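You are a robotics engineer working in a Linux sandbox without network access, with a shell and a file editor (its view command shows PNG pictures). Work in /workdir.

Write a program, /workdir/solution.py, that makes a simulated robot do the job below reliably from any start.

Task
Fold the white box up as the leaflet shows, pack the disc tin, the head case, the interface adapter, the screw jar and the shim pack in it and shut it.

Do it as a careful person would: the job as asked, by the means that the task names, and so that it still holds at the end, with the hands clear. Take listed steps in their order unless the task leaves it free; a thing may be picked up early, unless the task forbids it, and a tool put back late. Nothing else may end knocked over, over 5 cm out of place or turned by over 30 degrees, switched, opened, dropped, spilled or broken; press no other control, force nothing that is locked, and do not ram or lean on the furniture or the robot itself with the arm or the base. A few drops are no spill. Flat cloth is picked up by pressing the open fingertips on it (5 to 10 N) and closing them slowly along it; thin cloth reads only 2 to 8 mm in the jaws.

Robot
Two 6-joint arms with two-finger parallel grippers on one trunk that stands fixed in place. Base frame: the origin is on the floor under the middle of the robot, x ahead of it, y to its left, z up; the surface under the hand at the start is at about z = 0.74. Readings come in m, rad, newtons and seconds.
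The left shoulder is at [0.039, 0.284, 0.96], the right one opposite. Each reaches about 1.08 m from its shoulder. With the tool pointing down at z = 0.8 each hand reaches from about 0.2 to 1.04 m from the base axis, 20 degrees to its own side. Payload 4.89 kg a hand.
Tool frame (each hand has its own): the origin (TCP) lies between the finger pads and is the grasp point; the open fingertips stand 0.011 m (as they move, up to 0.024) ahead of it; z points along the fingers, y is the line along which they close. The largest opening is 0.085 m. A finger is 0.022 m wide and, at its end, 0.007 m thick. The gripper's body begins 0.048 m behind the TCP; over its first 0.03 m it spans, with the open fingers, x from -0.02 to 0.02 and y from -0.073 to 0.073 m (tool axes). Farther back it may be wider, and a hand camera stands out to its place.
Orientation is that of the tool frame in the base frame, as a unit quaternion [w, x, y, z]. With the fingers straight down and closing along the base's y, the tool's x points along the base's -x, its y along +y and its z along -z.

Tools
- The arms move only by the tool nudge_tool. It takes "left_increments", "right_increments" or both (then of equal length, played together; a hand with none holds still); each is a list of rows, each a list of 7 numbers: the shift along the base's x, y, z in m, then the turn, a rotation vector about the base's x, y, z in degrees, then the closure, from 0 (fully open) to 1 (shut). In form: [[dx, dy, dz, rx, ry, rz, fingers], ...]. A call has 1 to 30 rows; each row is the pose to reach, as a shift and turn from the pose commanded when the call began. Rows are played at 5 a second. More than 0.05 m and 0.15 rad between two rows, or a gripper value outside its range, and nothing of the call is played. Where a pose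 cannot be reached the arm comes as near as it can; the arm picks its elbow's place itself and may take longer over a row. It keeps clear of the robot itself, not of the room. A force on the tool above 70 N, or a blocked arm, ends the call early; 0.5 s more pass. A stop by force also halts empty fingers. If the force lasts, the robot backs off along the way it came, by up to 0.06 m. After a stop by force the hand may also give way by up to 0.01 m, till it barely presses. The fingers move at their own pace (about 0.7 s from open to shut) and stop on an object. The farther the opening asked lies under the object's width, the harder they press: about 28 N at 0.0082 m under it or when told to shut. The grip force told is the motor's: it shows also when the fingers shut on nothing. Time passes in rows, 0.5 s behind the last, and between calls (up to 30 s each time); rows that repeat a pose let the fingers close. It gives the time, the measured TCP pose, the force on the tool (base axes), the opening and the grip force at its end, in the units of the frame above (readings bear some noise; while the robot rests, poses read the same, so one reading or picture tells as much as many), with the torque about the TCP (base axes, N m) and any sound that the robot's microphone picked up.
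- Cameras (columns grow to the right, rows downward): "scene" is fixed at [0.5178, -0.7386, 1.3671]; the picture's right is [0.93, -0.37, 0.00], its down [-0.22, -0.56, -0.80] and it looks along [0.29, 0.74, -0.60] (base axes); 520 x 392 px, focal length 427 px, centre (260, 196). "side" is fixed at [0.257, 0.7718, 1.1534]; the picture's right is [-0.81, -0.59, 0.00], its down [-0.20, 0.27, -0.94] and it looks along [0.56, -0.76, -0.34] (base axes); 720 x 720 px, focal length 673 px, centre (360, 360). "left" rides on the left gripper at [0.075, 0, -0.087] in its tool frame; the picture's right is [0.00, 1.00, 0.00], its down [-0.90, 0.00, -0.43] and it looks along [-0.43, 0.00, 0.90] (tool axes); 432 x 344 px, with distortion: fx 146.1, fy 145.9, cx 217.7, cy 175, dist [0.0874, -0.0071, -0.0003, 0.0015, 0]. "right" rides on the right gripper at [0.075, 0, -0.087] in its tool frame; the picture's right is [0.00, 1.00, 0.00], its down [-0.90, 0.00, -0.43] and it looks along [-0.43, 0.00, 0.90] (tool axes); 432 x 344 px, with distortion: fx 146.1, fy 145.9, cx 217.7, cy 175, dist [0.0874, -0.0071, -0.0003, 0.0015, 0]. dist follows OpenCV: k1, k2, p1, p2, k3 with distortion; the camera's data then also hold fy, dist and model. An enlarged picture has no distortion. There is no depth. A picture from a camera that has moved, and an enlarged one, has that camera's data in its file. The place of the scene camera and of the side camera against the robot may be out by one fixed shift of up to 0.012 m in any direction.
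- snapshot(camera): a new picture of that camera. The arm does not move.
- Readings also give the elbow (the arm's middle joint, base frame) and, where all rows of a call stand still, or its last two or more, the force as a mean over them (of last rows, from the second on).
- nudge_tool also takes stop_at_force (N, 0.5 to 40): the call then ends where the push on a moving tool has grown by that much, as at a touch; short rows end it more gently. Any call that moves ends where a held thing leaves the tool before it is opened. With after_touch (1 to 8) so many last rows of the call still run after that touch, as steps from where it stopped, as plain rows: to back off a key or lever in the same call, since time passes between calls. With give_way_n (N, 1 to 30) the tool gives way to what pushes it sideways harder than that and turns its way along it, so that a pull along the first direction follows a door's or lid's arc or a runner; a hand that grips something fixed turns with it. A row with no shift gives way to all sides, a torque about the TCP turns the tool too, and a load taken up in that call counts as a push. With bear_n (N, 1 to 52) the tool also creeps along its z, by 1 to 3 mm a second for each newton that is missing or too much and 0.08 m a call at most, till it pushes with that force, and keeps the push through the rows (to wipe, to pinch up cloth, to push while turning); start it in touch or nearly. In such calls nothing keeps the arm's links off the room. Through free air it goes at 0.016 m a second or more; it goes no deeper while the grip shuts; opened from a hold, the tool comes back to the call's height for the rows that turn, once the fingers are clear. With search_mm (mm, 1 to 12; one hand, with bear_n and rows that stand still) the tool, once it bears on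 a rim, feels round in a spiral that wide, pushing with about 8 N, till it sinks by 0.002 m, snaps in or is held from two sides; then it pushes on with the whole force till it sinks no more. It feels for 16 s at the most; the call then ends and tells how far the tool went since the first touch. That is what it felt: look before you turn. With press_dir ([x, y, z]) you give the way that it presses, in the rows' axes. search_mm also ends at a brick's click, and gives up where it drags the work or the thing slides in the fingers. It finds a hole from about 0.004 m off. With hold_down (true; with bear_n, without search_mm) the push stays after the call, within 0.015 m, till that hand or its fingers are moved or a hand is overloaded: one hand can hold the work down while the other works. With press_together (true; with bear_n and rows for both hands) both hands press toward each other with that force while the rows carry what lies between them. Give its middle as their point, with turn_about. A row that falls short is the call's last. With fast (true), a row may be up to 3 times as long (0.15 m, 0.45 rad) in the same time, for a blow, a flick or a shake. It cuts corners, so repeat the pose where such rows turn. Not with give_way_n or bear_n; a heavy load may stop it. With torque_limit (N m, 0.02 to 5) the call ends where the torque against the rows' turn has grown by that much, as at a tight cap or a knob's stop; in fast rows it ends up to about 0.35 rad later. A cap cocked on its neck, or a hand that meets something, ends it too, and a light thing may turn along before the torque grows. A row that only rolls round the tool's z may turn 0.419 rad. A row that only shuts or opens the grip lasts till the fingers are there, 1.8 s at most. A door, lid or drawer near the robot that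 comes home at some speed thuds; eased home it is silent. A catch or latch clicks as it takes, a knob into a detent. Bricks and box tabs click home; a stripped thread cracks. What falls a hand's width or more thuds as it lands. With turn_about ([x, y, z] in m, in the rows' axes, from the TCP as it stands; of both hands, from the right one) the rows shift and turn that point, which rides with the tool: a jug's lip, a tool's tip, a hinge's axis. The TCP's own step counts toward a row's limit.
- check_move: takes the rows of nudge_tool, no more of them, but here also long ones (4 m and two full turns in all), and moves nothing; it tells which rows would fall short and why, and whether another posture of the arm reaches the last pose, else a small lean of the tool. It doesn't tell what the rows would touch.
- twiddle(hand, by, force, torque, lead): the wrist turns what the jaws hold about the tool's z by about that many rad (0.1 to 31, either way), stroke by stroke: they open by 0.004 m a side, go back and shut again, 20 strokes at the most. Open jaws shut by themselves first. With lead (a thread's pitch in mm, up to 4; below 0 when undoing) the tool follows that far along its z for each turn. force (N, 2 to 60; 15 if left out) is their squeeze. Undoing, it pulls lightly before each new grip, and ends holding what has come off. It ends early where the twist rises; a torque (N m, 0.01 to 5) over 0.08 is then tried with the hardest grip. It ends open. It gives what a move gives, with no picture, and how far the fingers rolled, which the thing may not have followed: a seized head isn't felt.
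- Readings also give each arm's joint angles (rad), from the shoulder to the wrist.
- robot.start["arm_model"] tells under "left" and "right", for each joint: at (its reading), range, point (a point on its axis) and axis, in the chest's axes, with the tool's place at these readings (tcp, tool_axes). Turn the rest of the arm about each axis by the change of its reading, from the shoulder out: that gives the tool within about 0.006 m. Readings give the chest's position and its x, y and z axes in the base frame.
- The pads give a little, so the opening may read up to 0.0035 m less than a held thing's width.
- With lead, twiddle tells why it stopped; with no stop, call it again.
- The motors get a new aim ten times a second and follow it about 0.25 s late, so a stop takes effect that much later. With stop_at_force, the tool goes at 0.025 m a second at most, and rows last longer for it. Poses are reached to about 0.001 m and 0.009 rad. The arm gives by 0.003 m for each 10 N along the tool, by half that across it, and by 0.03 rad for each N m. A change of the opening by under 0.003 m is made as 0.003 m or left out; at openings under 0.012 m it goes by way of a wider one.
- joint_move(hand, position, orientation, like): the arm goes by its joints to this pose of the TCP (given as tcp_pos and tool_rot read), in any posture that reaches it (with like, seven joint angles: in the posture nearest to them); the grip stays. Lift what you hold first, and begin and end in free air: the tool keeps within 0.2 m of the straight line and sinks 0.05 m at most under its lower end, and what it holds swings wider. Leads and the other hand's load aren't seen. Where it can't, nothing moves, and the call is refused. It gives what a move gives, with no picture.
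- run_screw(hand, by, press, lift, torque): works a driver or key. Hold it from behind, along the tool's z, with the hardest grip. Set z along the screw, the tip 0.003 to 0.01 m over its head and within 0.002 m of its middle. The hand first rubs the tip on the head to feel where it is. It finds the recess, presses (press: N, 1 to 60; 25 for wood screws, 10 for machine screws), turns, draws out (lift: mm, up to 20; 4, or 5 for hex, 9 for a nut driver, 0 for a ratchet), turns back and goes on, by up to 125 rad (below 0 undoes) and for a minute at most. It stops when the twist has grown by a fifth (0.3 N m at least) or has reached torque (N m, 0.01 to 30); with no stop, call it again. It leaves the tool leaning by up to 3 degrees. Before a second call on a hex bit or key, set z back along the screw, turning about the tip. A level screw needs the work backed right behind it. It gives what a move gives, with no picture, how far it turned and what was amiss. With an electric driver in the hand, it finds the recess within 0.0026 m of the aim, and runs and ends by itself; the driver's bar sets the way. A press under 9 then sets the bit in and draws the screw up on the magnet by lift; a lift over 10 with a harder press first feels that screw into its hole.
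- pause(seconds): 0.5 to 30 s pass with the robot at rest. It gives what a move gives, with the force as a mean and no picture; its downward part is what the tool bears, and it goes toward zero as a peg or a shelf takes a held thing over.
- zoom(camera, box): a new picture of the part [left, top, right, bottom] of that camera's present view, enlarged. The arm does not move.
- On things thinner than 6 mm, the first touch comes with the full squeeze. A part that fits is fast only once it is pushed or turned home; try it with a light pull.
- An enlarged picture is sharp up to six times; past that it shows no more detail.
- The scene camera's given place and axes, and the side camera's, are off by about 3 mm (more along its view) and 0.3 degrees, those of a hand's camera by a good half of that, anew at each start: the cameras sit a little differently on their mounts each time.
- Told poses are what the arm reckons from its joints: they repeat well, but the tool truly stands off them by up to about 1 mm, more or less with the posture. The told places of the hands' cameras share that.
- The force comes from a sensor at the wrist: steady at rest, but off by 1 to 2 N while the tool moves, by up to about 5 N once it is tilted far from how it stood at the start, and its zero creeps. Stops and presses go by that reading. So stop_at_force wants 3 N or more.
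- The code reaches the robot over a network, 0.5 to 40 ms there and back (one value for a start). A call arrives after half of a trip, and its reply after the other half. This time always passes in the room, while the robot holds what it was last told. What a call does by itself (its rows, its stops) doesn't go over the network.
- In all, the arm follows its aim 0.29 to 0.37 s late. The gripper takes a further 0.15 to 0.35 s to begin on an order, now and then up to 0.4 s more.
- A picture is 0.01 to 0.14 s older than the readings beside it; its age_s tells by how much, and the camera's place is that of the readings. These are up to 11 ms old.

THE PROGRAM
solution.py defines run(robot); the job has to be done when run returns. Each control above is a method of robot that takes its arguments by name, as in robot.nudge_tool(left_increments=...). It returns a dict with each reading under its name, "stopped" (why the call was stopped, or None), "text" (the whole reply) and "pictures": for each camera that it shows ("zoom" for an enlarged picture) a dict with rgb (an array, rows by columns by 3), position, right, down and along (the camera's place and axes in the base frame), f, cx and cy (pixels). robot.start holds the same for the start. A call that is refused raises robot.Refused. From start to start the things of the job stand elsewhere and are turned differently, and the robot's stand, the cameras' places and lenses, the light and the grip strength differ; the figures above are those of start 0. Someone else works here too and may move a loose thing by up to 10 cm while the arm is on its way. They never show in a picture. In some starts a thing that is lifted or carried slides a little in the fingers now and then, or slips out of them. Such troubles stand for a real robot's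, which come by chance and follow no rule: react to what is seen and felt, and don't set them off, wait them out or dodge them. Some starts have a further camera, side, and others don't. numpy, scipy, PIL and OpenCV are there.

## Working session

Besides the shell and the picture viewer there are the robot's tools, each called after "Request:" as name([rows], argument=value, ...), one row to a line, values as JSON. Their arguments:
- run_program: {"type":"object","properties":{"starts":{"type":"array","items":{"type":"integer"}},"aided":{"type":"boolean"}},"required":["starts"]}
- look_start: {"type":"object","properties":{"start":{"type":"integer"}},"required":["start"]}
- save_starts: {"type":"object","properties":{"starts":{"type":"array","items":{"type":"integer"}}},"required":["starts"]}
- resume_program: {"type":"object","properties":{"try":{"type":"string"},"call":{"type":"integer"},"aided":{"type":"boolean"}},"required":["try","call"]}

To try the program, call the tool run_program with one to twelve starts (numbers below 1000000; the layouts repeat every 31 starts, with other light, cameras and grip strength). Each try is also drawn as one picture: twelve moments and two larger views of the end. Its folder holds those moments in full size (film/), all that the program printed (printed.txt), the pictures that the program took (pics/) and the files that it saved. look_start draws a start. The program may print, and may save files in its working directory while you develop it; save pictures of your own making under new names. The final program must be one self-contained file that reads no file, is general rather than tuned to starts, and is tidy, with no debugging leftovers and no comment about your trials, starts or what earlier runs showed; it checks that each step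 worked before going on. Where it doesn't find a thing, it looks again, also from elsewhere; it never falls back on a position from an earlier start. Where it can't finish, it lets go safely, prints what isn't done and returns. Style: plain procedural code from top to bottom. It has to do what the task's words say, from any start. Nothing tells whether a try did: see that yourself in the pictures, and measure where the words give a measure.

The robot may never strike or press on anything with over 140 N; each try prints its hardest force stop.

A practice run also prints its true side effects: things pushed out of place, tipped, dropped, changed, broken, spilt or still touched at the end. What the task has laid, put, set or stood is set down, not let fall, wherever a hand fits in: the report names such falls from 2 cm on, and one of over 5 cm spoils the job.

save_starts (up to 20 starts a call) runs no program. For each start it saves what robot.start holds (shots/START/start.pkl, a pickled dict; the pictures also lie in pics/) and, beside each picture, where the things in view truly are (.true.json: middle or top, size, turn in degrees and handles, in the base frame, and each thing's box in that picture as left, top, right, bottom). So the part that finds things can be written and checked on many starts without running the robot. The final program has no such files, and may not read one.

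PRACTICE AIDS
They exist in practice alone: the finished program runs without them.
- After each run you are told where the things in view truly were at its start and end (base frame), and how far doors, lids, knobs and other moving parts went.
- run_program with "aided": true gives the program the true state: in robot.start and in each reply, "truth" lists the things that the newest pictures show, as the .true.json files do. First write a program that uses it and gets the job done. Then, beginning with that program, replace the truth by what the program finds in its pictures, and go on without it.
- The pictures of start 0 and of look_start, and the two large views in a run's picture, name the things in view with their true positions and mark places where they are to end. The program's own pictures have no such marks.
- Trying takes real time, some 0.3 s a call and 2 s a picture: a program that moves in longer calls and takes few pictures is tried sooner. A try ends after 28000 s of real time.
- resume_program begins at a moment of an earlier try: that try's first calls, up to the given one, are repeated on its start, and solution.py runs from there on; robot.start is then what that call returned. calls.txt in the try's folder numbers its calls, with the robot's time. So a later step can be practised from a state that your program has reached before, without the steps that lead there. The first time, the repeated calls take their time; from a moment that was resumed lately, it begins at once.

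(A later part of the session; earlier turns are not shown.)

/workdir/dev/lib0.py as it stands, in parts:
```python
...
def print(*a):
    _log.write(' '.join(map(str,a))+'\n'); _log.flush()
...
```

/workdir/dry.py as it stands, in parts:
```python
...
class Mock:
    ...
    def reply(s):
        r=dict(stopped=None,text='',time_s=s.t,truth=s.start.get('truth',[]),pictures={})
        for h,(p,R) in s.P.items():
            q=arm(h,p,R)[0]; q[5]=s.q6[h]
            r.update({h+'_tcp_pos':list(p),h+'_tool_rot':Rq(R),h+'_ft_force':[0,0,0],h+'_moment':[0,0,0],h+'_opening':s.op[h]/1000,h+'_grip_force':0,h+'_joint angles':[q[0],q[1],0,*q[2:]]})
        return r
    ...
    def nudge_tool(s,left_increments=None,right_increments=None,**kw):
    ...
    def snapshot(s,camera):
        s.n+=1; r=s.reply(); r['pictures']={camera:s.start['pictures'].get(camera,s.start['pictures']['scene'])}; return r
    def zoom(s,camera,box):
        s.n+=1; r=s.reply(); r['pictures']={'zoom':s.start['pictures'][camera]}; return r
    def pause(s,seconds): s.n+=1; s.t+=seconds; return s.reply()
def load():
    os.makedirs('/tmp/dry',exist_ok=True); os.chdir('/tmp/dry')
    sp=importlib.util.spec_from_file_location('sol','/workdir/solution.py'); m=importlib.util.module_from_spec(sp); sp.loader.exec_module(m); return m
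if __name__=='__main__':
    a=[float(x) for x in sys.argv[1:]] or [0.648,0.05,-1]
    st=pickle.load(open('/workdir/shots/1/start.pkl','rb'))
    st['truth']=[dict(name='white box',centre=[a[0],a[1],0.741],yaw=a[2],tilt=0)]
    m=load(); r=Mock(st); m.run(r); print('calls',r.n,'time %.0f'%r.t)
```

View /workdir/start0/pics/000_scene.png

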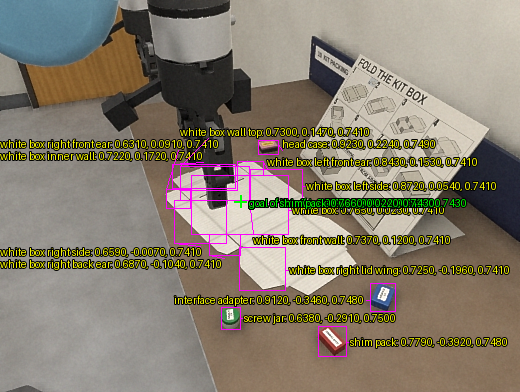

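View /workdir/sheet0.png

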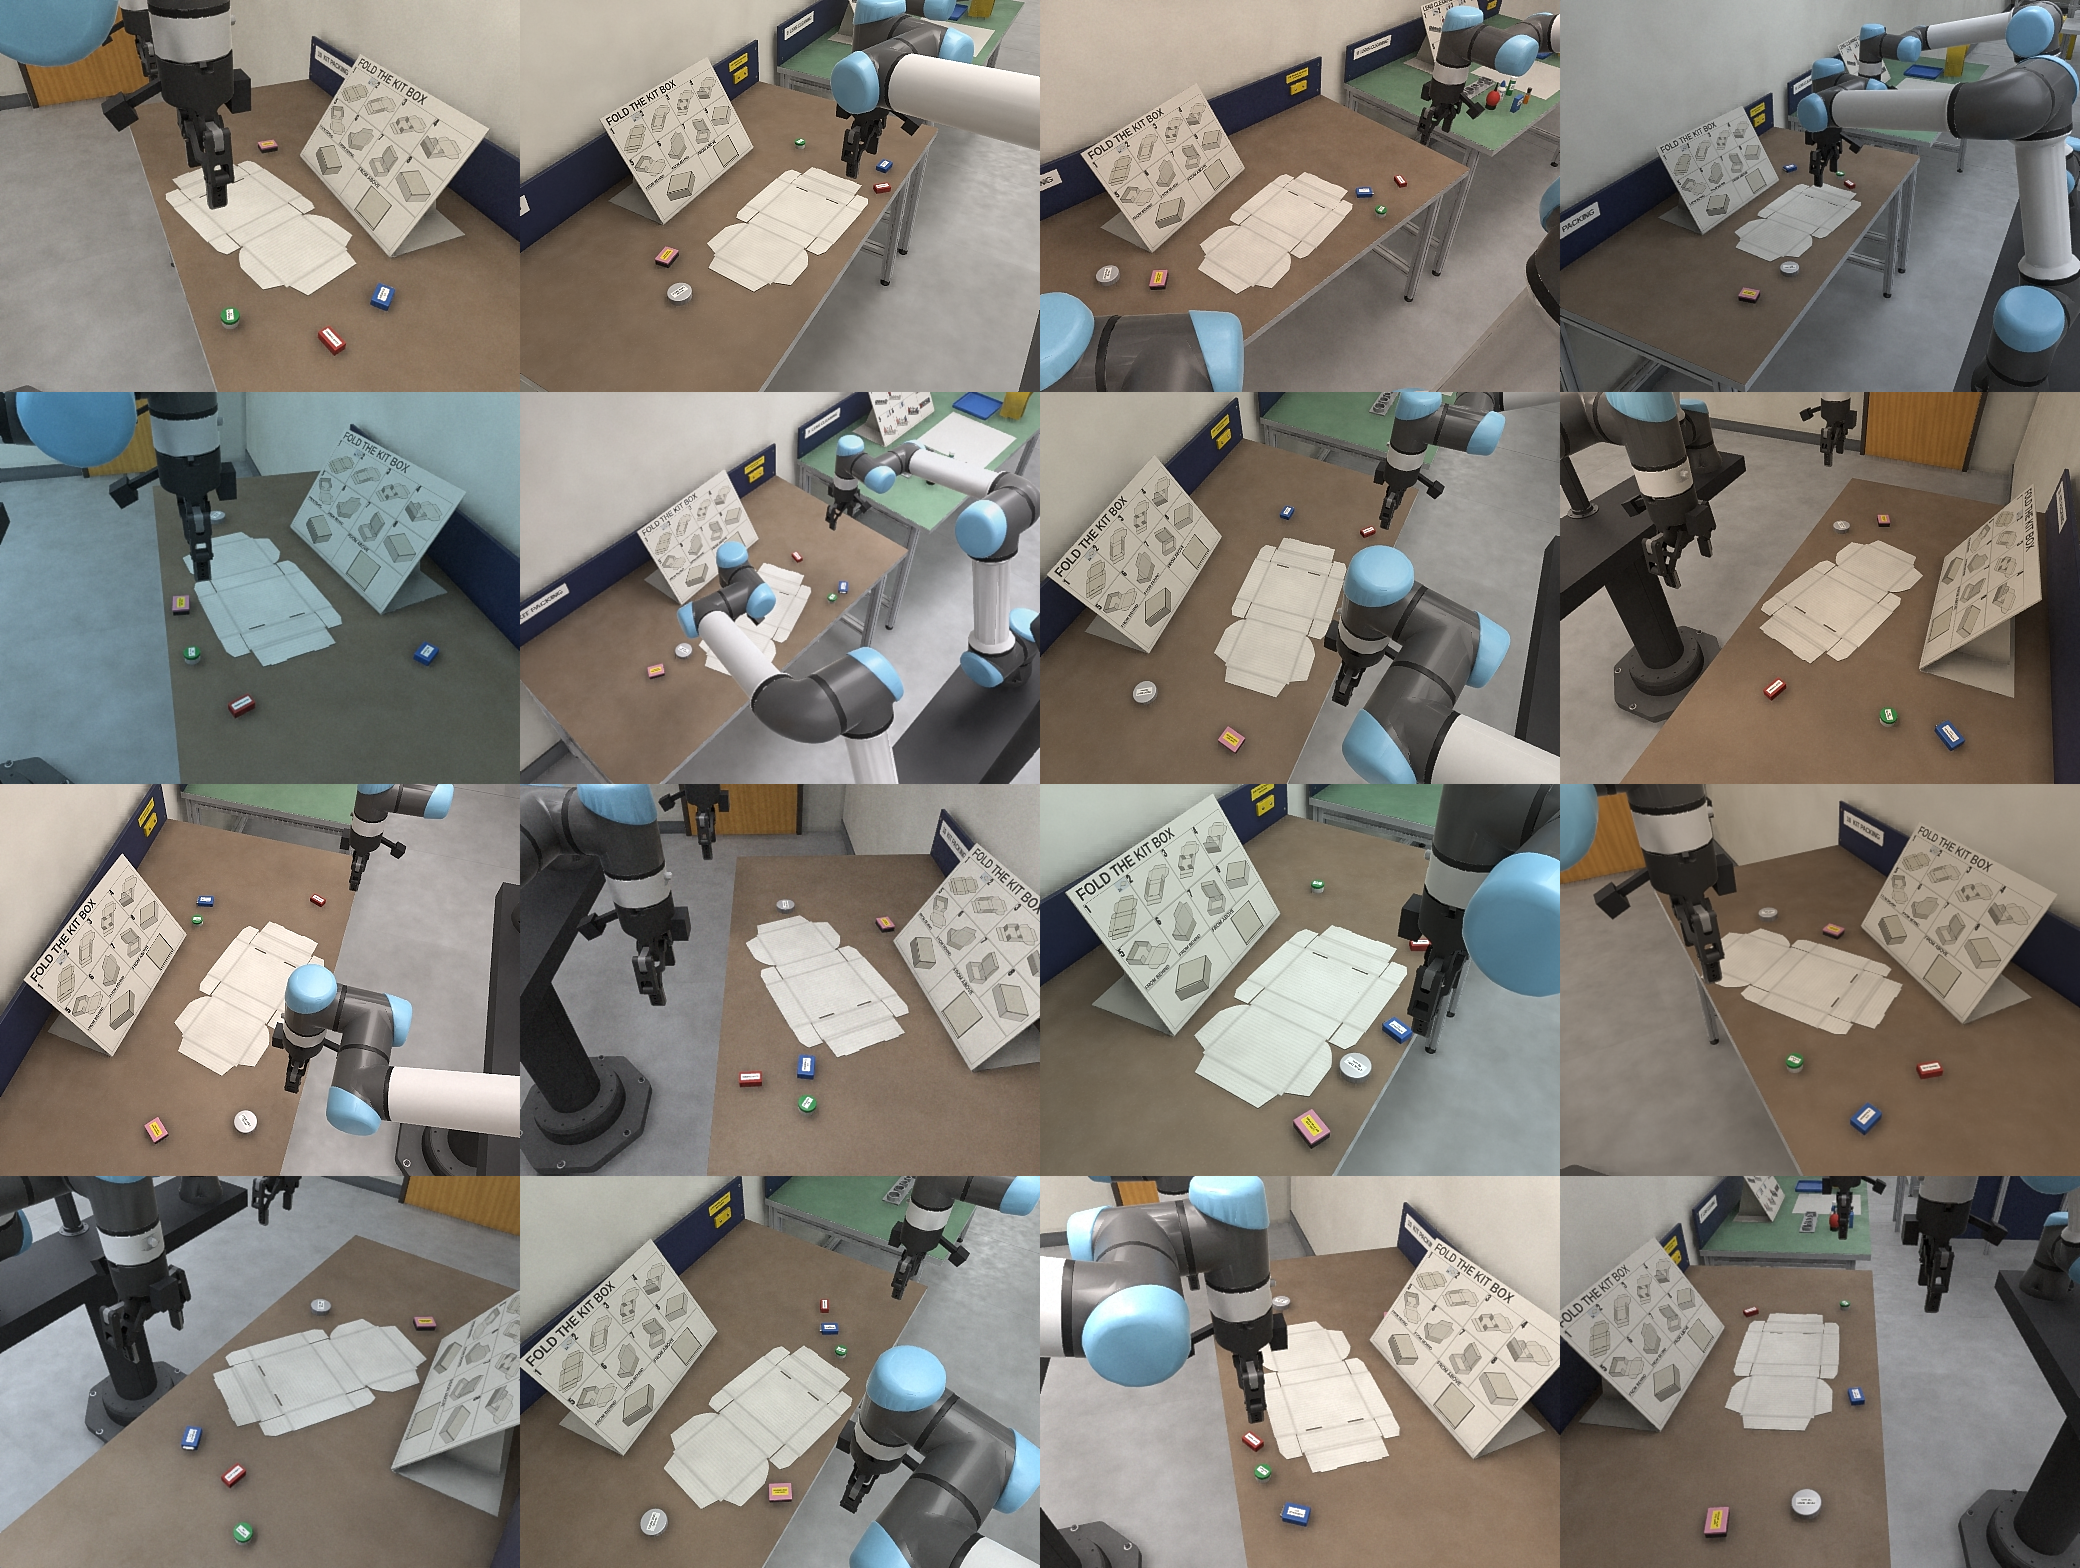

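```bash
cd /workdir; python3 - <<'E'
import pickle,numpy as np
L=pickle.load(open('layouts.pkl','rb'))
print(type(L), list(L[0].keys()) if isinstance(L[0],dict) else L[0][:2])
names=set()
for s in range(31):
    d=pickle.load(open(f'shots/{s}/start.pkl','rb')); T=L[s]; names|=set(T)
    b=T['white box']; c=np.array(b['centre']); a=np.radians(b['yaw']); ey=np.array([-np.sin(a),np.cos(a)])
    print(s,np.round(d['left_tcp_pos'],2),np.round(d['right_tcp_pos'],2),'box',c,b['yaw'],'lid',np.round(c[:2]+.32*ey,2),'fr',np.round(c[:2]-.19*ey,2),'items',[tuple(int(v*100) for v in T[n]['centre'][:2]) for n in ('disc tin','head case','interface adapter','screw jar','shim pack') if n in T])
print([n for n in names if not n.startswith('white')])
print({tuple(np.round(pickle.load(open(f'shots/{s}/start.pkl','rb'))['left_tool_rot'],1)) for s in range(31)})
E
ls runs/017_start1 runs/017_start1/pics | head -30
```

```text
<class 'dict'> ['white box', 'disc tin', 'white box inside', 'head case', 'interface adapter', 'screw jar', 'shim pack', 'white box inner wall', 'white box right front ear', 'white box wall top', 'white box front wall', 'white box right side', 'white box left front ear', 'white box right lid wing', 'white box left side', 'white box right back ear']
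0 [0.63 0.2  1.  ] [ 0.61 -0.32  1.07] box [0.765 0.023 0.741] -164.0 lid [ 0.85 -0.28] fr [0.71 0.21] items [(81, 44), (92, 22), (91, -34), (63, -29), (77, -39)]
1 [0.55 0.13 1.08] [ 0.7  -0.35  0.99] box [ 0.762 -0.059  0.741] -4.0 lid [0.78 0.26] fr [ 0.75 -0.25] items [(85, 34), (94, 26), (64, -34), (91, -32), (61, -24)]
2 [0.39 0.61 1.01] [ 0.57 -0.29  1.01] box [ 0.814 -0.032  0.741] 11.0 lid [0.75 0.28] fr [ 0.85 -0.22] items [(94, 45), (84, 37), (72, -24), (63, -21), (68, -37)]
3 [0.61 0.14 1.04] [ 0.69 -0.35  1.01] box [ 0.789 -0.121  0.741] -6.0 lid [0.82 0.2 ] fr [ 0.77 -0.31] items [(68, 20), (72, 35), (99, -34), (79, -37), (73, -33)]
4 [0.65 0.22 1.01] [ 0.65 -0.22  1.05] box [0.804 0.019 0.741] 10.0 lid [0.75 0.33] fr [ 0.84 -0.17] items [(75, 42), (61, 4), (107, -21), (62, -11), (69, -25)]
5 [0.66 0.11 0.99] [ 0.7  -0.4   1.02] box [ 0.806 -0.135  0.741] 19.0 lid [0.7  0.17] fr [ 0.87 -0.31] items [(85, 18), (86, 29), (64, -37), (64, -30), (86, -37)]
6 [0.52 0.2  1.01] [ 0.59 -0.25  0.98] box [ 0.791 -0.089  0.741] 8.0 lid [0.75 0.23] fr [ 0.82 -0.28] items [(96, 33), (72, 33), (93, -35), (62, -15), (66, -38)]
7 [0.64 0.27 0.99] [ 0.6  -0.3   1.01] box [ 0.761 -0.034  0.741] -18.0 lid [0.86 0.27] fr [ 0.7  -0.21] items [(66, 29), (77, 38), (108, -28), (97, -29), (74, -31)]
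8 [0.59 0.29 1.  ] [ 0.58 -0.25  1.  ] box [ 0.767 -0.06   0.741] -14.0 lid [0.84 0.25] fr [ 0.72 -0.24] items [(68, 35), (87, 42), (101, -26), (100, -18), (68, -36)]
9 [0.55 0.09 0.99] [ 0.52 -0.36  0.98] box [ 0.828 -0.143  0.741] 21.0 lid [0.71 0.16] fr [ 0.9  -0.32] items [(73, 20), (100, 10), (75, -36), (74, -44), (64, -38)]
10 [0.52 0.22 1.02] [ 0.52 -0.21  1.08] box [ 0.789 -0.015  0.741] -2.0 lid [0.8 0.3] fr [ 0.78 -0.2 ] items [(63, 14), (64, 28), (61, 3), (96, -31), (66, -22)]
11 [0.65 0.19 0.97] [ 0.53 -0.31  1.05] box [ 0.815 -0.089  0.741] 33.0 lid [0.64 0.18] fr [ 0.92 -0.25] items [(82, 23), (94, 6), (71, -45), (65, -29), (87, -42)]
12 [0.59 0.12 1.01] [ 0.7  -0.35  1.02] box [ 0.786 -0.057  0.741] -31.0 lid [0.95 0.22] fr [ 0.69 -0.22] items [(69, 18), (94, 28), (71, -33), (91, -42), (83, -34)]
13 [0.53 0.19 0.98] [ 0.64 -0.25  1.02] box [0.798 0.004 0.741] -13.0 lid [0.87 0.32] fr [ 0.76 -0.18] items [(86, 39), (67, 20), (80, -27), (74, -21), (86, -34)]
14 [0.56 0.2  0.97] [ 0.62 -0.25  1.02] box [ 0.809 -0.04   0.741] 1.0 lid [0.8  0.28] fr [ 0.81 -0.23] items [(78, 37), (107, 22), (67, -30), (63, -20), (62, -11)]
15 [0.54 0.16 1.08] [ 0.69 -0.25  1.03] box [ 0.82  -0.133  0.741] 1.0 lid [0.81 0.19] fr [ 0.82 -0.32] items [(72, 35), (87, 40), (63, 5), (67, -36), (96, -30)]
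16 [0.71 0.25 0.99] [ 0.39 -0.61  0.97] box [0.82  0.006 0.741] 10.0 lid [0.76 0.32] fr [ 0.85 -0.18] items [(71, 37), (83, 41), (98, -25), (87, -31), (73, -22)]
17 [0.57 0.23 0.99] [ 0.64 -0.34  1.04] box [ 0.805 -0.139  0.741] 0.0 lid [0.8  0.18] fr [ 0.8  -0.33] items [(75, 23), (93, 23), (99, -21), (67, -45), (62, -12)]
18 [0.55 0.12 1.03] [ 0.62 -0.38  1.05] box [ 0.752 -0.113  0.741] -9.0 lid [0.8 0.2] fr [ 0.72 -0.3 ] items [(69, 33), (62, 6), (93, -25), (70, -36), (106, -31)]
19 [0.56 0.28 1.01] [ 0.66 -0.34  0.99] box [0.773 0.017 0.741] -38.0 lid [0.97 0.27] fr [ 0.66 -0.13] items [(72, 35), (72, 25), (98, -9), (70, -28), (81, -32)]
20 [0.6  0.25 1.02] [ 0.72 -0.3   1.  ] box [0.759 0.078 0.741] 23.0 lid [0.63 0.37] fr [ 0.83 -0.1 ] items [(89, 35), (80, 46), (69, -16), (91, -22), (93, -7)]
21 [0.63 0.18 1.04] [ 0.53 -0.34  0.99] box [ 0.82  -0.089  0.741] 19.0 lid [0.72 0.21] fr [ 0.88 -0.27] items [(81, 28), (69, 32), (68, -40), (97, -25), (76, -34)]
22 [0.59 0.15 1.08] [ 0.66 -0.4   1.04] box [ 0.743 -0.041  0.741] 3.0 lid [0.73 0.28] fr [ 0.75 -0.23] items [(71, 34), (92, 20), (68, -31), (63, -25), (85, -35)]
23 [0.65 0.26 1.06] [ 0.66 -0.4   1.05] box [ 0.803 -0.069  0.741] 0.0 lid [0.8  0.25] fr [ 0.8  -0.26] items [(75, 31), (84, 30), (75, -41), (87, -41), (64, -23)]
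24 [0.64 0.28 0.98] [ 0.51 -0.22  1.01] box [ 0.775 -0.029  0.741] -30.0 lid [0.94 0.25] fr [ 0.68 -0.19] items [(91, 33), (78, 33), (96, -37), (71, -41), (102, -17)]
25 [0.61 0.19 1.01] [ 0.68 -0.38  1.05] box [ 0.828 -0.057  0.741] 2.0 lid [0.82 0.26] fr [ 0.83 -0.25] items [(66, 32), (83, 34), (64, -15), (87, -28), (93, -34)]
26 [0.55 0.12 1.02] [ 0.66 -0.36  1.08] box [ 0.816 -0.19   0.741] 25.0 lid [0.68 0.1 ] fr [ 0.9  -0.36] items [(95, 24), (73, 21), (80, -46), (102, -16), (90, -43)]
27 [0.59 0.31 0.99] [ 0.53 -0.18  1.  ] box [0.727 0.172 0.741] -152.0 lid [ 0.88 -0.11] fr [0.64 0.34] items [(85, 41), (105, 33), (73, -26), (65, -6), (65, -18)]
28 [0.65 0.23 0.99] [ 0.61 -0.26  1.03] box [0.809 0.114 0.741] 18.0 lid [0.71 0.42] fr [ 0.87 -0.07] items [(61, 13), (64, 46), (79, -12), (77, -24), (62, -28)]
29 [0.55 0.12 1.08] [ 0.64 -0.37  1.  ] box [ 0.842 -0.098  0.741] 27.0 lid [0.7  0.19] fr [ 0.93 -0.27] items [(70, 29), (88, 33), (71, -31), (87, -37), (69, -22)]
30 [0.67 0.18 0.99] [ 0.52 -0.22  1.08] box [ 0.764 -0.063  0.741] 151.0 lid [ 0.61 -0.34] fr [0.86 0.1 ] items [(80, 28), (94, 38), (69, -41), (76, -40), (87, -22)]
['shim pack', 'disc tin', 'head case', 'interface adapter', 'screw jar']
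{(np.float64(0.0), np.float64(0.0), np.float64(1.0), np.float64(0.0))}
runs/017_start1:
calls.txt
film
film.png
log.txt
pics
printed.txt
solution.py

runs/017_start1/pics:
023_right.json
023_right.png
024_zoom.json
024_zoom.png
025_zoom.json
025_zoom.png
043_side.json
043_side.png
044_zoom.json
044_zoom.png
054_zoom.json
054_zoom.png
```

```bash
cd /workdir; cut -c1-170 runs/027_start1/log.txt; cut -c1-150 runs/026_start1/log.txt; head -c 1500 runs/027_start1/calls.txt; cat runs/027_start1/printed.txt | head -30
```

```text
  # 1 ['stops so far: 1, the hardest at 70 N']
[1] ready  l p[  0 -33  32] F[-0.4  0.   0.8] r p[   0 -105   29] F[ 2.7 -0.9  2.2] ([0.639, -0.012, 0.741], 1.0, 0) FrWa 89, InWa 93, LeBaEa 75, LeFrEa 90, LeSi 89, RiBa
  # 2 ['stops so far: 1, the hardest at 70 N']
[2] push -60  l p[ -1 -44  32] F[-0.5 -0.4  0.4] r p[   0 -102   29] F[ 1.9 -1.4  2. ] ([0.639, -0.012, 0.741], 1.0, 0) FrWa 89, InWa 93, LeBaEa 75, LeFrEa 90, LeSi 89, R
  # 3 ['stops so far: 1, the hardest at 70 N']
[3] push -63  l p[  0 -44  31] F[0.4 3.7 0.8] r p[   0 -101   27] F[ 1.4 -5.2  2. ] ([0.639, -0.012, 0.741], 2.0, 0) FrWa 89, InWa 93, LeBaEa 75, LeFrEa 90, LeSi 89, RiBa
  # 4 ['stops so far: 1, the hardest at 70 N']
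[4] push -66  l p[  0 -47  31] F[-3.1 11.8  3.6] r p[   1 -102   28] F[  4.6 -13.    1.6] ([0.64, -0.014, 0.742], 1.0, 0) FrWa 89, InWa 94, LeBaEa 75, LeFrEa 90, LeSi 89,
  # 5 ['heard: click, click', 'stops so far: 1, the hardest at 70 N']
[5] push -69  l p[  0 -51  31] F[-1.3 15.6  3.1] r p[  0 -99  29] F[  3.1 -17.4   1.7] ([0.639, -0.011, 0.742], 1.0, 0) FrWa 90, InWa 99, LeBaEa 75, LeFrEa 90, LeSi 89, R
  # 6 ['stops so far: 1, the hardest at 70 N']
[6] push -72  l p[  0 -53  31] F[-0.3 23.1  2.4] r p[   1 -100   28] F[  2.5 -24.6   1.5] ([0.64, -0.012, 0.742], 1.0, 0) FrWa 90, InWa 99, LeBaEa 75, LeFrEa 90, LeSi 89,
  # 7 ['stops so far: 1, the hardest at 70 N']
[7] end  l p[ -1 -30 120] F[-0.5 -0.6  0.3] r p[  -1 -135  113] F[ 2.3 -1.2  1.7] ([0.639, -0.012, 0.741], 1.0, 0) FrWa 90, InWa 98, LeBaEa 75, LeFrEa 90, LeSi 89, RiBaEa
[1] behind  r p[   0 -109   50] F[ 3.2 -1.   2.7] ([0.638, -0.006, 0.741], 1.0, 0) FrWa 29, InWa 3, LeBaEa 75, LeFrEa 84, LeSi 78, RiBaEa 74, RiFrEa 8
[2] nested 41.4 1.0  r p[  0 -84  65] F[ 2.8 -6.3  4.4] ([0.638, -0.006, 0.741], 1.0, 0) FrWa 86, InWa 2, LeBaEa 75, LeFrEa 98, LeSi 80, RiBaEa 74, Ri
[3] close 90 35.9 2.6  r p[  1 -72  60] F[ 2.2 -3.6  4. ] ([0.638, -0.006, 0.741], 1.0, 0) FrWa 91, InWa 4, LeBaEa 75, LeFrEa 104, LeSi 90, RiBaEa 74,
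[4] close 118 32.9 5.6  r p[  0 -67  61] F[-2.2 -4.6 19.5] ([0.638, -0.006, 0.741], 1.0, 0) FrWa 91, InWa 16, LeBaEa 75, LeFrEa 100, LeSi 92, RiBaEa 7
  # 5 ['stopped in row 3 (right hand): the held thing left the tool; the commanded pose is now the measured one']
[6] close 129 31.8 2.4  r p[  0 -66  49] F[-0.4  0.6  1.2] ([0.638, -0.006, 0.741], 1.0, 0) FrWa 90, InWa 32, LeBaEa 75, LeFrEa 91, LeSi 91, RiBaEa 74
[7] close 140 31.8 2.2  r p[  1 -63  46] F[ 0.9 -1.2  5.6] ([0.638, -0.006, 0.741], 1.0, 0) FrWa 90, InWa 38, LeBaEa 75, LeFrEa 90, LeSi 91, RiBaEa 74
[8] low 32.9 4.3  r p[  0 -62  27] F[ 0.8 -2.7  5. ] ([0.638, -0.006, 0.741], 1.0, 0) FrWa 90, InWa 51, LeBaEa 75, LeFrEa 90, LeSi 91, RiBaEa 74, RiFr
  # 9 ['stopped in row 2 (right hand): the held thing left the tool; the commanded pose is now the measured one']
[10] pinch 26 29.2 7.2  r p[  0 -69  27] F[ 2.8 15.8 -6.5] ([0.638, -0.008, 0.741], 2.0, 0) FrWa 89, InWa 62, LeBaEa 75, LeFrEa 90, LeSi 91, RiBaEa 74
  # 11 ['stops so far: 1, the hardest at 70 N', 'stopped in row 2 (left hand): the force on the tool passed its limit at 70 N (the readings are from a
[11] pinch 19 24.8 10.8  r p[  0 -72  30] F[ 0.4 -2.9  1.6] ([0.639, -0.011, 0.741], 2.0, 0) FrWa 89, InWa 68, LeBaEa 75, LeFrEa 90, LeSi 90, RiBaEa 7
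  # 12 ['stops so far: 1, the hardest at 70 N']
[12] pinch 13 21.5 20.1  r p[ -1 -72  31] F[ 1.4 -1.1  2.3] ([0.639, -0.011, 0.742], 1.0, 1) FrWa 89, InWa 80, LeBaEa 75, LeFrEa 90, LeSi 89, RiBaEa 7
  # 13 ['stops so far: 1, the hardest at 70 N']
[13] pinch 6 18.5 20.1  r p[ -1 -74  32] F[-1.1  1.8  1.4] ([0.639, -0.011, 0.743], 1.0, 1) FrWa 89, InWa 91, LeBaEa 75, LeFrEa 90, LeSi 89, RiBaEa 74
  # 14 ['stops so far: 1, the hardest at 70 N']
[14] pinch 18.1 19.4  r p[ -1 -75  32] F[-1.2  0.7  2.2] ([0.639, -0.011, 0.743], 1.0, 1) FrWa 89, InWa 92, LeBaEa 75, LeFrEa 90, LeSi 89, RiBaEa 74, 
  # 17 ['stops so far: 1, the hardest at 70 N']
[17] end  l p[20 43 29] F[-0.3  0.1  1.2] r p[ -1 -75 112] F[0.6 0.2 0.1] ([0.639, -0.012, 0.741], 1.0, 0) FrWa 89, InWa 94, LeBaEa 75, LeFrEa 90, LeS
1 3.6 s nudge_tool
2 4.8 s nudge_tool
3 6.0 s nudge_tool
4 7.6 s nudge_tool
5 8.6 s nudge_tool
6 10.1 s nudge_tool
7 11.3 s nudge_tool
8 12.7 s nudge_tool
9 15.7 s nudge_tool
10 17.3 s nudge_tool
11 18.5 s nudge_tool
12 19.8 s nudge_tool
13 21.0 s nudge_tool
14 22.6 s nudge_tool
15 24.0 s nudge_tool
16 26.8 s nudge_tool
17 26.8 s snapshot
18 26.8 s zoom
19 26.8 s zoom
20 30.6 s nudge_tool
21 32.1 s nudge_tool
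22 33.7 s nudge_tool
23 35.1 s nudge_tool
24 36.7 s nudge_tool
25 38.1 s nudge_tool
26 39.5 s nudge_tool
27 43.2 s nudge_tool
28 53.7 s pause
29 57.0 s nudge_tool
30 59.9 s nudge_tool
31 65.7 s nudge_tool
32 91.2 s pause
33 93.6 s nudge_tool
34 95.0 s nudge_tool
35 99.6 s nudge_tool
36 101.3 s nudge_tool
37 103.3 s nudge_tool
38 107.9 s nudge_tool
39 109.7 s nudge_tool
40 113.1 s nudge_tool
41 114.5 s nudge_tool
42 115.8 s nudge_tool
43 117.7 s nudge_tool
44 121.2 s nudge_tool
45 125.8 s nudge_tool
46 129.3 s pause
47 131.1 s nudge_tool
48 133.1 s nudge_tool
49 137.7 s nudge_tool
50 141.2 s pause
51 142.9 s nudge_tool
52 142.9 s snapshot
53 143.0 s zoom
54 146.9 s nudge_tool
55 150.0 s nudge_tool
56 151.2 s nudge_tool
57 152.8 s nudge_tool
58 155.0 s nudge_tool
59 157.2 s nudge_tool
60 162.7 s pause
61 162.7 s snapshot
62 162.7 s zoom
63 164.5 s nudge_tool
64 166.2 s nudge_tool
65 166.2 s zoom
66 170.0 s nudge_tool
67 174.4 s nudge_tool
68 176.8 s nudge_tool
69 178.2 s nudge_tool
70 179.7 s nudge_tool
71 180.5 s nudge_tool
72 181.7 s nudge_tool
73 183.0 s nudge_tool
74 1
```

```bash
cd /workdir; cat runs/017_start1/pics/024_zoom.json; echo; cat runs/017_start1/pics/023_right.json; echo; mkdir -p src; cat > src/a_core.py <<'E'
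"""Fold the white box, pack the five kit parts in it and shut it.

Lengths are in mm and angles in degrees. The work frame is the robot's base frame lifted to the
bench top, and mirrored where the blank lies the other way round, so that the box's front always
faces the hand F and its lid the hand B. The box frame has its origin in the middle of the box's
floor, y toward the lid and x away from the robot.
"""
import re
from types import SimpleNamespace

import cv2
import numpy as np
from scipy.optimize import least_squares
from scipy.spatial.transform import Rotation

F, B = -1, 1
X, Y, UP = np.eye(3)
DOWN = np.diag([-1.0, 1.0, -1.0])
BENCH_TOP = np.array([0, 0, 740.0])
OPEN, SHUT = 85.0, 0.0
LENS = np.array([75.0, 0, -87])
TIP = (0, 0, 24)
TIP_CORNERS = np.array([[x, y, z] for x in (-11.0, 11.0) for y, z in ((-6, 24), (6, 24), (-13, 18), (13, 18))])

S = SimpleNamespace()


class Failed(Exception):
    """A step that could not be done."""


# ---------------------------------------------------------------- geometry

def unit(v):
    return np.asarray(v, float) / np.linalg.norm(v)


def turn(axis, degrees):
    return Rotation.from_rotvec(np.radians(degrees) * axis).as_matrix()


def blend(R0, R1, share):
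    return Rotation.from_rotvec(Rotation.from_matrix(R1 @ R0.T).as_rotvec() * share).as_matrix() @ R0


def angle_between(R0, R1):
    return np.degrees(Rotation.from_matrix(R1 @ R0.T).magnitude())


def heading(azimuth):
    return turn(UP, azimuth) @ X


def rise(u, degrees):
    """The level direction u, raised by an angle."""
    return u * np.cos(np.radians(degrees)) + UP * np.sin(np.radians(degrees))


def orient(z, x):
    z = unit(z)
    x = unit(x - z * (z @ x))
    return np.stack([x, np.cross(z, x), z], 1)


def lean(azimuth, tilt, camera=-1):
    """Tool with its wrist leaning toward an azimuth, the camera on its upper (1) or lower (-1) side."""
    u = heading(azimuth)
    return orient(-rise(u, 90 - tilt), camera * rise(u, 180 - tilt))


def slant(azimuth, tilt, camera=1):
    """Like lean, but rolled so that the fingers' flat side lies along a crease that runs in y."""
    z = -rise(heading(azimuth), 90 - tilt)
    x = np.cross(z, Y)
    return orient(z, camera * x * np.sign(x[2]))


def upper_tip(R):
    return 11 * np.sign(R[2, 0]), 0, 24


def lower_tip(R):
    return -11 * np.sign(R[2, 0]), 0, 24


def tip_length(width):
    """How far the fingertips stand ahead of the TCP at an opening."""
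    return np.sqrt(57 ** 2 - max(width / 2 - 6, 0) ** 2) - 33


def joints(hand, p, R):
    """The wrist's bend and roll for a pose, the arm's stretch (1 is straight) and the wrist's radius."""
    wrist = p - 242 * R[:, 2] - [60, 420 * hand, 220]
    radius = np.hypot(*wrist[:2])
    u = heading(np.degrees(np.arctan2(wrist[1], wrist[0]) + hand * np.arcsin(min(1, 134 / radius))))
    link = unit(np.cross(R[:, 2], np.cross(UP, u)))
    end = wrist - 100 * link
    roll = np.degrees(np.arctan2(np.cross(link, R[:, 0]) @ R[:, 2], -link @ R[:, 0]))
    return roll, np.hypot(end @ u, end[2]) / 817, radius


def reachable(hand, p, R):
    roll, stretch, radius = joints(hand, p, R)
    return abs(roll) < 168 and stretch < 0.985 and radius > 305


# ---------------------------------------------------------------- readings and moves

def side(hand):
    return 'left' if hand * S.mirror[1] > 0 else 'right'


def pose(hand):
    w, x, y, z = S.reply[side(hand) + '_tool_rot']
    R = Rotation.from_quat([x, y, z, w]).as_matrix() * np.outer(S.mirror, S.mirror)
    return 1000 * S.mirror * S.reply[side(hand) + '_tcp_pos'] - BENCH_TOP, R


def force(hand):
    """The force on the tool, in the box's axes."""
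    return S.axes.T @ (S.mirror * S.reply[side(hand) + '_ft_force'])


def opening(hand):
    return 1000 * S.reply[side(hand) + '_opening']


def set_box(x, y, yaw):
    S.box = np.array([x, y, yaw])
    S.origin, S.axes = np.array([x, y, 0.0]), turn(UP, yaw)


def at(P, R, point=TIP, width=None):
    """The waypoint that puts a point of the tool on P; P and R are in the box frame."""
    return S.origin + S.axes @ (np.asarray(P, float) - R @ point), S.axes @ R, width


def shifted(hand, shift, width=None):
    return pose(hand)[0] + S.axes @ shift, None, width


def jaws(width):
    return None, None, width


def rows_for(paths, step):
    """Cut the hands' waypoints (position, orientation, opening; None keeps one) into rows of equal number."""
    last = {hand: (*pose(hand), S.width[side(hand)]) for hand in paths}
    rows = {hand: [] for hand in paths}
    for points in zip(*paths.values()):
        goal = {hand: [old if new is None else new for old, new in zip(last[hand], point)]
                for hand, point in zip(paths, points)}
        count = max(max(np.linalg.norm(goal[hand][0] - last[hand][0]) / step,
                        angle_between(last[hand][1], goal[hand][1]) / 8.3, 1) for hand in paths)
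        for hand, (p, R, width) in goal.items():
            for t in np.linspace(0, 1, int(np.ceil(count)) + 1)[1:]:
                rows[hand].append((last[hand][0] + t * (p - last[hand][0]), blend(last[hand][1], R, t), width))
        last = goal
    return rows


def increment(base, row):
    shift = S.mirror * (row[0] - base[0]) / 1000
    rotation = Rotation.from_matrix(row[1] @ base[1].T * np.outer(S.mirror, S.mirror)).as_rotvec()
    return [float(v) for v in (*shift, *np.degrees(rotation), np.clip(1 - row[2] / OPEN, 0, 1))]


def play(paths, step=45, carrying=False, **options):
    """Move the hands through their waypoints, `step` mm a row. Returns why it was stopped, or None."""
    rows = rows_for(paths, step)
    base = {hand: pose(hand) for hand in paths}
    done, total = 0, len(next(iter(rows.values())))
    while done < total:
        count = min(30, total - done)
        while any(angle_between(base[hand][1], row[1]) > 165 for hand in rows for row in rows[hand][done:done + count]):
            count -= 1
        increments = {side(hand) + '_increments': [increment(base[hand], row) for row in rows[hand][done:done + count]]
                      for hand in rows}
        S.reply = S.robot.nudge_tool(**increments, **options)
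        S.clicks += sum(line.count('click') for line in S.reply['text'].split('\n') if line.startswith('heard'))
        stopped = S.reply['stopped']
        if stopped:
            count = max(1, min(count, int(re.search(r'row (\d+)|$', S.reply['text']).group(1) or count) - 1))
        for hand in rows:
            S.width[side(hand)] = rows[hand][done + count - 1][2]
            base[hand] = pose(hand) if stopped else rows[hand][done + count - 1]
        if stopped and (carrying or 'held thing left' not in stopped):
            return stopped
        done += count
    return None


def wait(seconds):
    S.reply = S.robot.pause(seconds=seconds)


def flight(hand, p, R, width=None, height=200):
    """Waypoints to a pose by way of a safe height, rolling the wrist within its range."""
    p0, R0 = pose(hand)
    high0 = p0 - R0[:, 2] * max(0, height - p0[2]) / max(0.5, -R0[2, 2])
    high = p - R[:, 2] * max(0, height - p[2]) / max(0.5, -R[2, 2])
    roll = joints(hand, high, R)[0] - joints(hand, high0, R0)[0]
    halfway = blend(R0 @ turn(UP, roll / 2), R @ turn(UP, -roll / 2), 0.5)
    return [(high0, R0, None), ((high0 + high) / 2, halfway, width), (high, R, width), (p, R, width)]


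def park(*hands):
    play({hand: flight(hand, np.array([560, 400 * hand, 260.0]), DOWN) for hand in hands})
E
cat > src/dev_head.py <<'E'


# ---- DEV ONLY
import pickle
_log=open('log.txt','w')
def log(*a): _log.write(' '.join(map(str,a))+'\n'); _log.flush()
np.set_printoptions(suppress=True,precision=1,linewidth=200)
T={}; PICS=[]
class Spy:
    def __init__(s,r):
        s.r=r; s.start=r.start; s.Refused=r.Refused; s.n=0; s.take(r.start)
    def take(s,r):
        for t in r.get('truth',[]) or []: T[t['name']]=dict(t,n=s.n)
    def __getattr__(s,k):
        def f(**kw):
            r=getattr(s.r,k)(**kw); s.n+=1; s.take(r)
            ex=[l for l in r['text'].split('\n') if not l.startswith(('time_s','left_','right_','chest','left joints','right joints','stops so far'))]
            if k in('nudge_tool','pause') and (ex or r['stopped']): log('  #',s.n,str(ex)[:220])
            if k in('zoom','snapshot'): PICS.append(dict(n=s.n,k=k,kw=kw,reply={a:b for a,b in r.items() if a!='truth'},truth={a:dict(b) for a,b in T.items()},tag=getattr(S,'tag',''),state=(S.mirror.copy(),S.box.copy())))
            return r
        return f
def dump(): pickle.dump(PICS,open('pics.pkl','wb'))
def true_box():
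    b=T['white box']; return 1000*b['centre'][0],1000*b['centre'][1]*S.mirror[1],(b['yaw'] if S.mirror[1]>0 else (180-b['yaw']+180)%360-180)
def angles():
    b=T.get('white box')
    if not b: return ''
    return '%s t%s '%(np.round(true_box()).astype(int),b['tilt'])+','.join('%s %.0f%s'%(''.join(w[0].upper()+w[1:2] for w in n[10:].split()),t['now'],'' if t['n']>=S.robot.n-1 else '?') for n,t in sorted(T.items()) if 'now' in t and abs(t['now'])>1.9 and not any(k in n for k in getattr(S,'hide',())))
def show(tag,*hs):
    s='[%d] %s'%(S.robot.n,tag)
    for h in hs: s+=' %s%s F%s w%.1f'%('FB'[h>0],np.round(S.axes.T@(pose(h)[0]-S.origin)).astype(int),np.round(force(h)).astype(int),opening(h))
    log(s,angles())
E
cat > src/x_data.py <<'E'
def shot(h):
    wait(0.5); return S.robot.snapshot(camera=side(h))['pictures'][side(h)]
def proj(pic,P):
    d=(np.asarray(P,float)+BENCH_TOP)/1000-pic['position']; z=d@pic['along']; x=d@pic['right']/z; y=d@pic['down']/z
    k1,k2,p1,p2,k3=pic['dist']; r2=x*x+y*y; s=1+k1*r2+k2*r2**2
    return np.stack([pic['f']*x*s+pic['cx'],pic['fy']*y*s+pic['cy']],-1)
def zm(h,pic,P,r):
    u=proj(pic,np.array(P)+r*np.array([[1,1,0],[1,-1,0],[-1,1,0],[-1,-1,0]])); lo=np.clip(u.min(0),0,[432,344]); hi=np.clip(u.max(0),0,[432,344])
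    if min(hi-lo)>20: S.robot.zoom(camera=side(h),box=[int(v) for v in (*lo,*hi)])
def run(robot):
    S.mirror=np.ones(3); set_box(0,0,0); S.robot=Spy(robot); S.reply=robot.start; S.width={'left':85,'right':85}; S.clicks=0
    play({h:flight(h,np.array([746,210*h,424.]),turn(Y,-8)@DOWN,OPEN) for h in(F,B)})
    S.tag='survey'
    for h in(F,B):
        pic=shot(h)
        for x in(690,970):
            for y in(130,410): zm(h,pic,[x,y*h,0],160)
    x,y,a=true_box(); set_box(x,y,(a+90)%180-90); mid=np.array([x,y,0])+turn(UP,a)@[0,65,0]
    for h in(F,B):
        park(-h)
        for roll in(100*h,0,-100*h):
            S.tag='cal'
            R=turn(UP,roll)@DOWN; play({h:flight(h,mid+[-40,0,310]-R@LENS,R)}); pic=shot(h); show('cal',h)
            for dx in(-70,70):
                for dy in (-130,0,130): zm(h,pic,mid+S.axes@[dx,dy,0],85)
        for n in('disc tin','head case','interface adapter','screw jar','shim pack'):
            c=np.array(T[n]['centre'])*1000-BENCH_TOP
            if c[1]*h>0:
                S.tag=n; C=np.array([min(c[0]-30,840),c[1],270]); R=turn(Y,-8)@DOWN
                play({h:flight(h,C-R@LENS,R)}); pic=shot(h); zm(h,pic,c,70)
    dump()
E
cat > mk.sh <<'E'
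#!/bin/bash
cd /workdir/src; cat "$@" > ../solution.py; python3 -m py_compile ../solution.py
E
./mk.sh a_core.py dev_head.py x_data.py
python3 - <<'E'
import sys,numpy as np
sys.path.insert(0,'src'); import a_core as c
for h in(1,-1):
  for r in(0,30,-30,100): print(h,r,np.round(c.joints(h,np.array([630,200*h,260.]),c.turn(c.UP,r)@c.DOWN),2), np.round(c.joints(h,np.array([630,200*h,260.]),c.DOWN@c.turn(c.UP,r))[0],1))
E
python3 dry.py 0.76 -0.06 -4
```

```text
{"position": [0.5238, -0.1257, 1.086], "right": [-0.0017, 1.0, -0.0012], "down": [0.8998, 0.0021, 0.4363], "along": [0.4363, -0.0004, -0.8998], "f": 488.8, "cx": 191.6, "cy": 236.2, "age_s": 0.022}
{"position": [0.5238, -0.1257, 1.086], "right": [-0.0016, 1.0, -0.0012], "down": [0.8998, 0.002, 0.4363], "along": [0.4363, -0.0005, -0.8998], "f": 146.1, "cx": 217.7, "cy": 175.0, "fy": 145.9, "dist": [0.0874, -0.0071, -0.0003, 0.0015, 0], "model": "radial", "age_s": 0.045}
1 0 [  8.44   0.7  610.98] 8.4
1 30 [ 38.44   0.7  610.98] -21.6
1 -30 [-21.56   0.7  610.98] 38.4
1 100 [108.44   0.7  610.98] -91.6
-1 0 [ -8.44   0.7  610.98] -8.4
-1 30 [ 21.56   0.7  610.98] -38.4
-1 -30 [-38.44   0.7  610.98] 21.6
-1 100 [ 91.56   0.7  610.98] -108.4
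call 16 rows 13 {'r joint6': -67}
call 25 rows 21 {'r joint6': -67}
call 35 rows 21 {'r joint6': -13}
call 36 rows 13 {'r joint6': -113}
Traceback (most recent call last):
  File "/workdir/dry.py", line 102, in <module>
    m=load(); r=Mock(st); m.run(r); print('calls',r.n,'time %.0f'%r.t)
                          ~~~~~^^^
  File "/workdir/solution.py", line 267, in run
    c=np.array(T[n]['centre'])*1000-BENCH_TOP
               ~^^^
KeyError: 'disc tin'
```

```bash
cd /workdir; sed -i 's|halfway = blend(R0 @ turn(UP, roll / 2), R @ turn(UP, -roll / 2), 0.5)|halfway = blend(R0 @ turn(UP, -roll / 2), R @ turn(UP, roll / 2), 0.5)|' src/a_core.py
python3 - <<'E'
s=open('dry.py').read()
s=s[:s.index("if __name__=='__main__':")]+'''if __name__=='__main__':
    L=pickle.load(open('/workdir/layouts.pkl','rb')); m=load()
    for n in sys.argv[1:]:
        st=pickle.load(open(f'/workdir/shots/{n}/start.pkl','rb')); st['truth']=list(L[int(n)].values())
        r=Mock(st); print('layout',n); m.run(r); print('calls',r.n,'time %.0f'%r.t)
'''
open('dry.py','w').write(s)
E
./mk.sh a_core.py dev_head.py x_data.py; python3 dry.py 4 12 19 21 27 30
```

```text
layout 4
call 24 rows 16 {'r reach': -27}
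call 33 rows 16 {'r reach': -27}
call 42 rows 16 {'r reach': -2}
calls 89 time 50
layout 12
call 24 rows 16 {'r reach': -8}
call 33 rows 16 {'r reach': -8}
call 64 rows 16 {'l reach': -9}
call 73 rows 16 {'l reach': -9}
calls 89 time 49
layout 19
call 24 rows 16 {'r reach': -36}
call 33 rows 16 {'r reach': -36}
call 42 rows 16 {'r reach': -8}
call 46 rows 8 {'r reach': 5}
calls 89 time 49
layout 21
call 64 rows 16 {'l reach': -4}
call 73 rows 16 {'l reach': -4}
calls 89 time 49
layout 27
call 24 rows 16 {'r reach': -17}
call 33 rows 16 {'r reach': -17}
call 42 rows 16 {'r reach': 3}
calls 89 time 48
layout 30
call 64 rows 16 {'l reach': 0}
call 73 rows 16 {'l reach': 0}
calls 89 time 49
```

```bash
cd /workdir; sed -i 's|flight(h,mid+\[-40,0,310\]-R@LENS,R)|flight(h,np.array([690,mid[1]*0.5+40*h,300])-R@LENS,R)|; s|min(c\[0\]-30,840)|min(c[0]-30,810)|' src/x_data.py; ./mk.sh a_core.py dev_head.py x_data.py; python3 dry.py 4 12 19 21 27 30
```

```text
layout 4
calls 89 time 50
layout 12
calls 89 time 48
layout 19
calls 89 time 49
layout 21
calls 89 time 49
layout 27
calls 89 time 48
layout 30
calls 89 time 49
```

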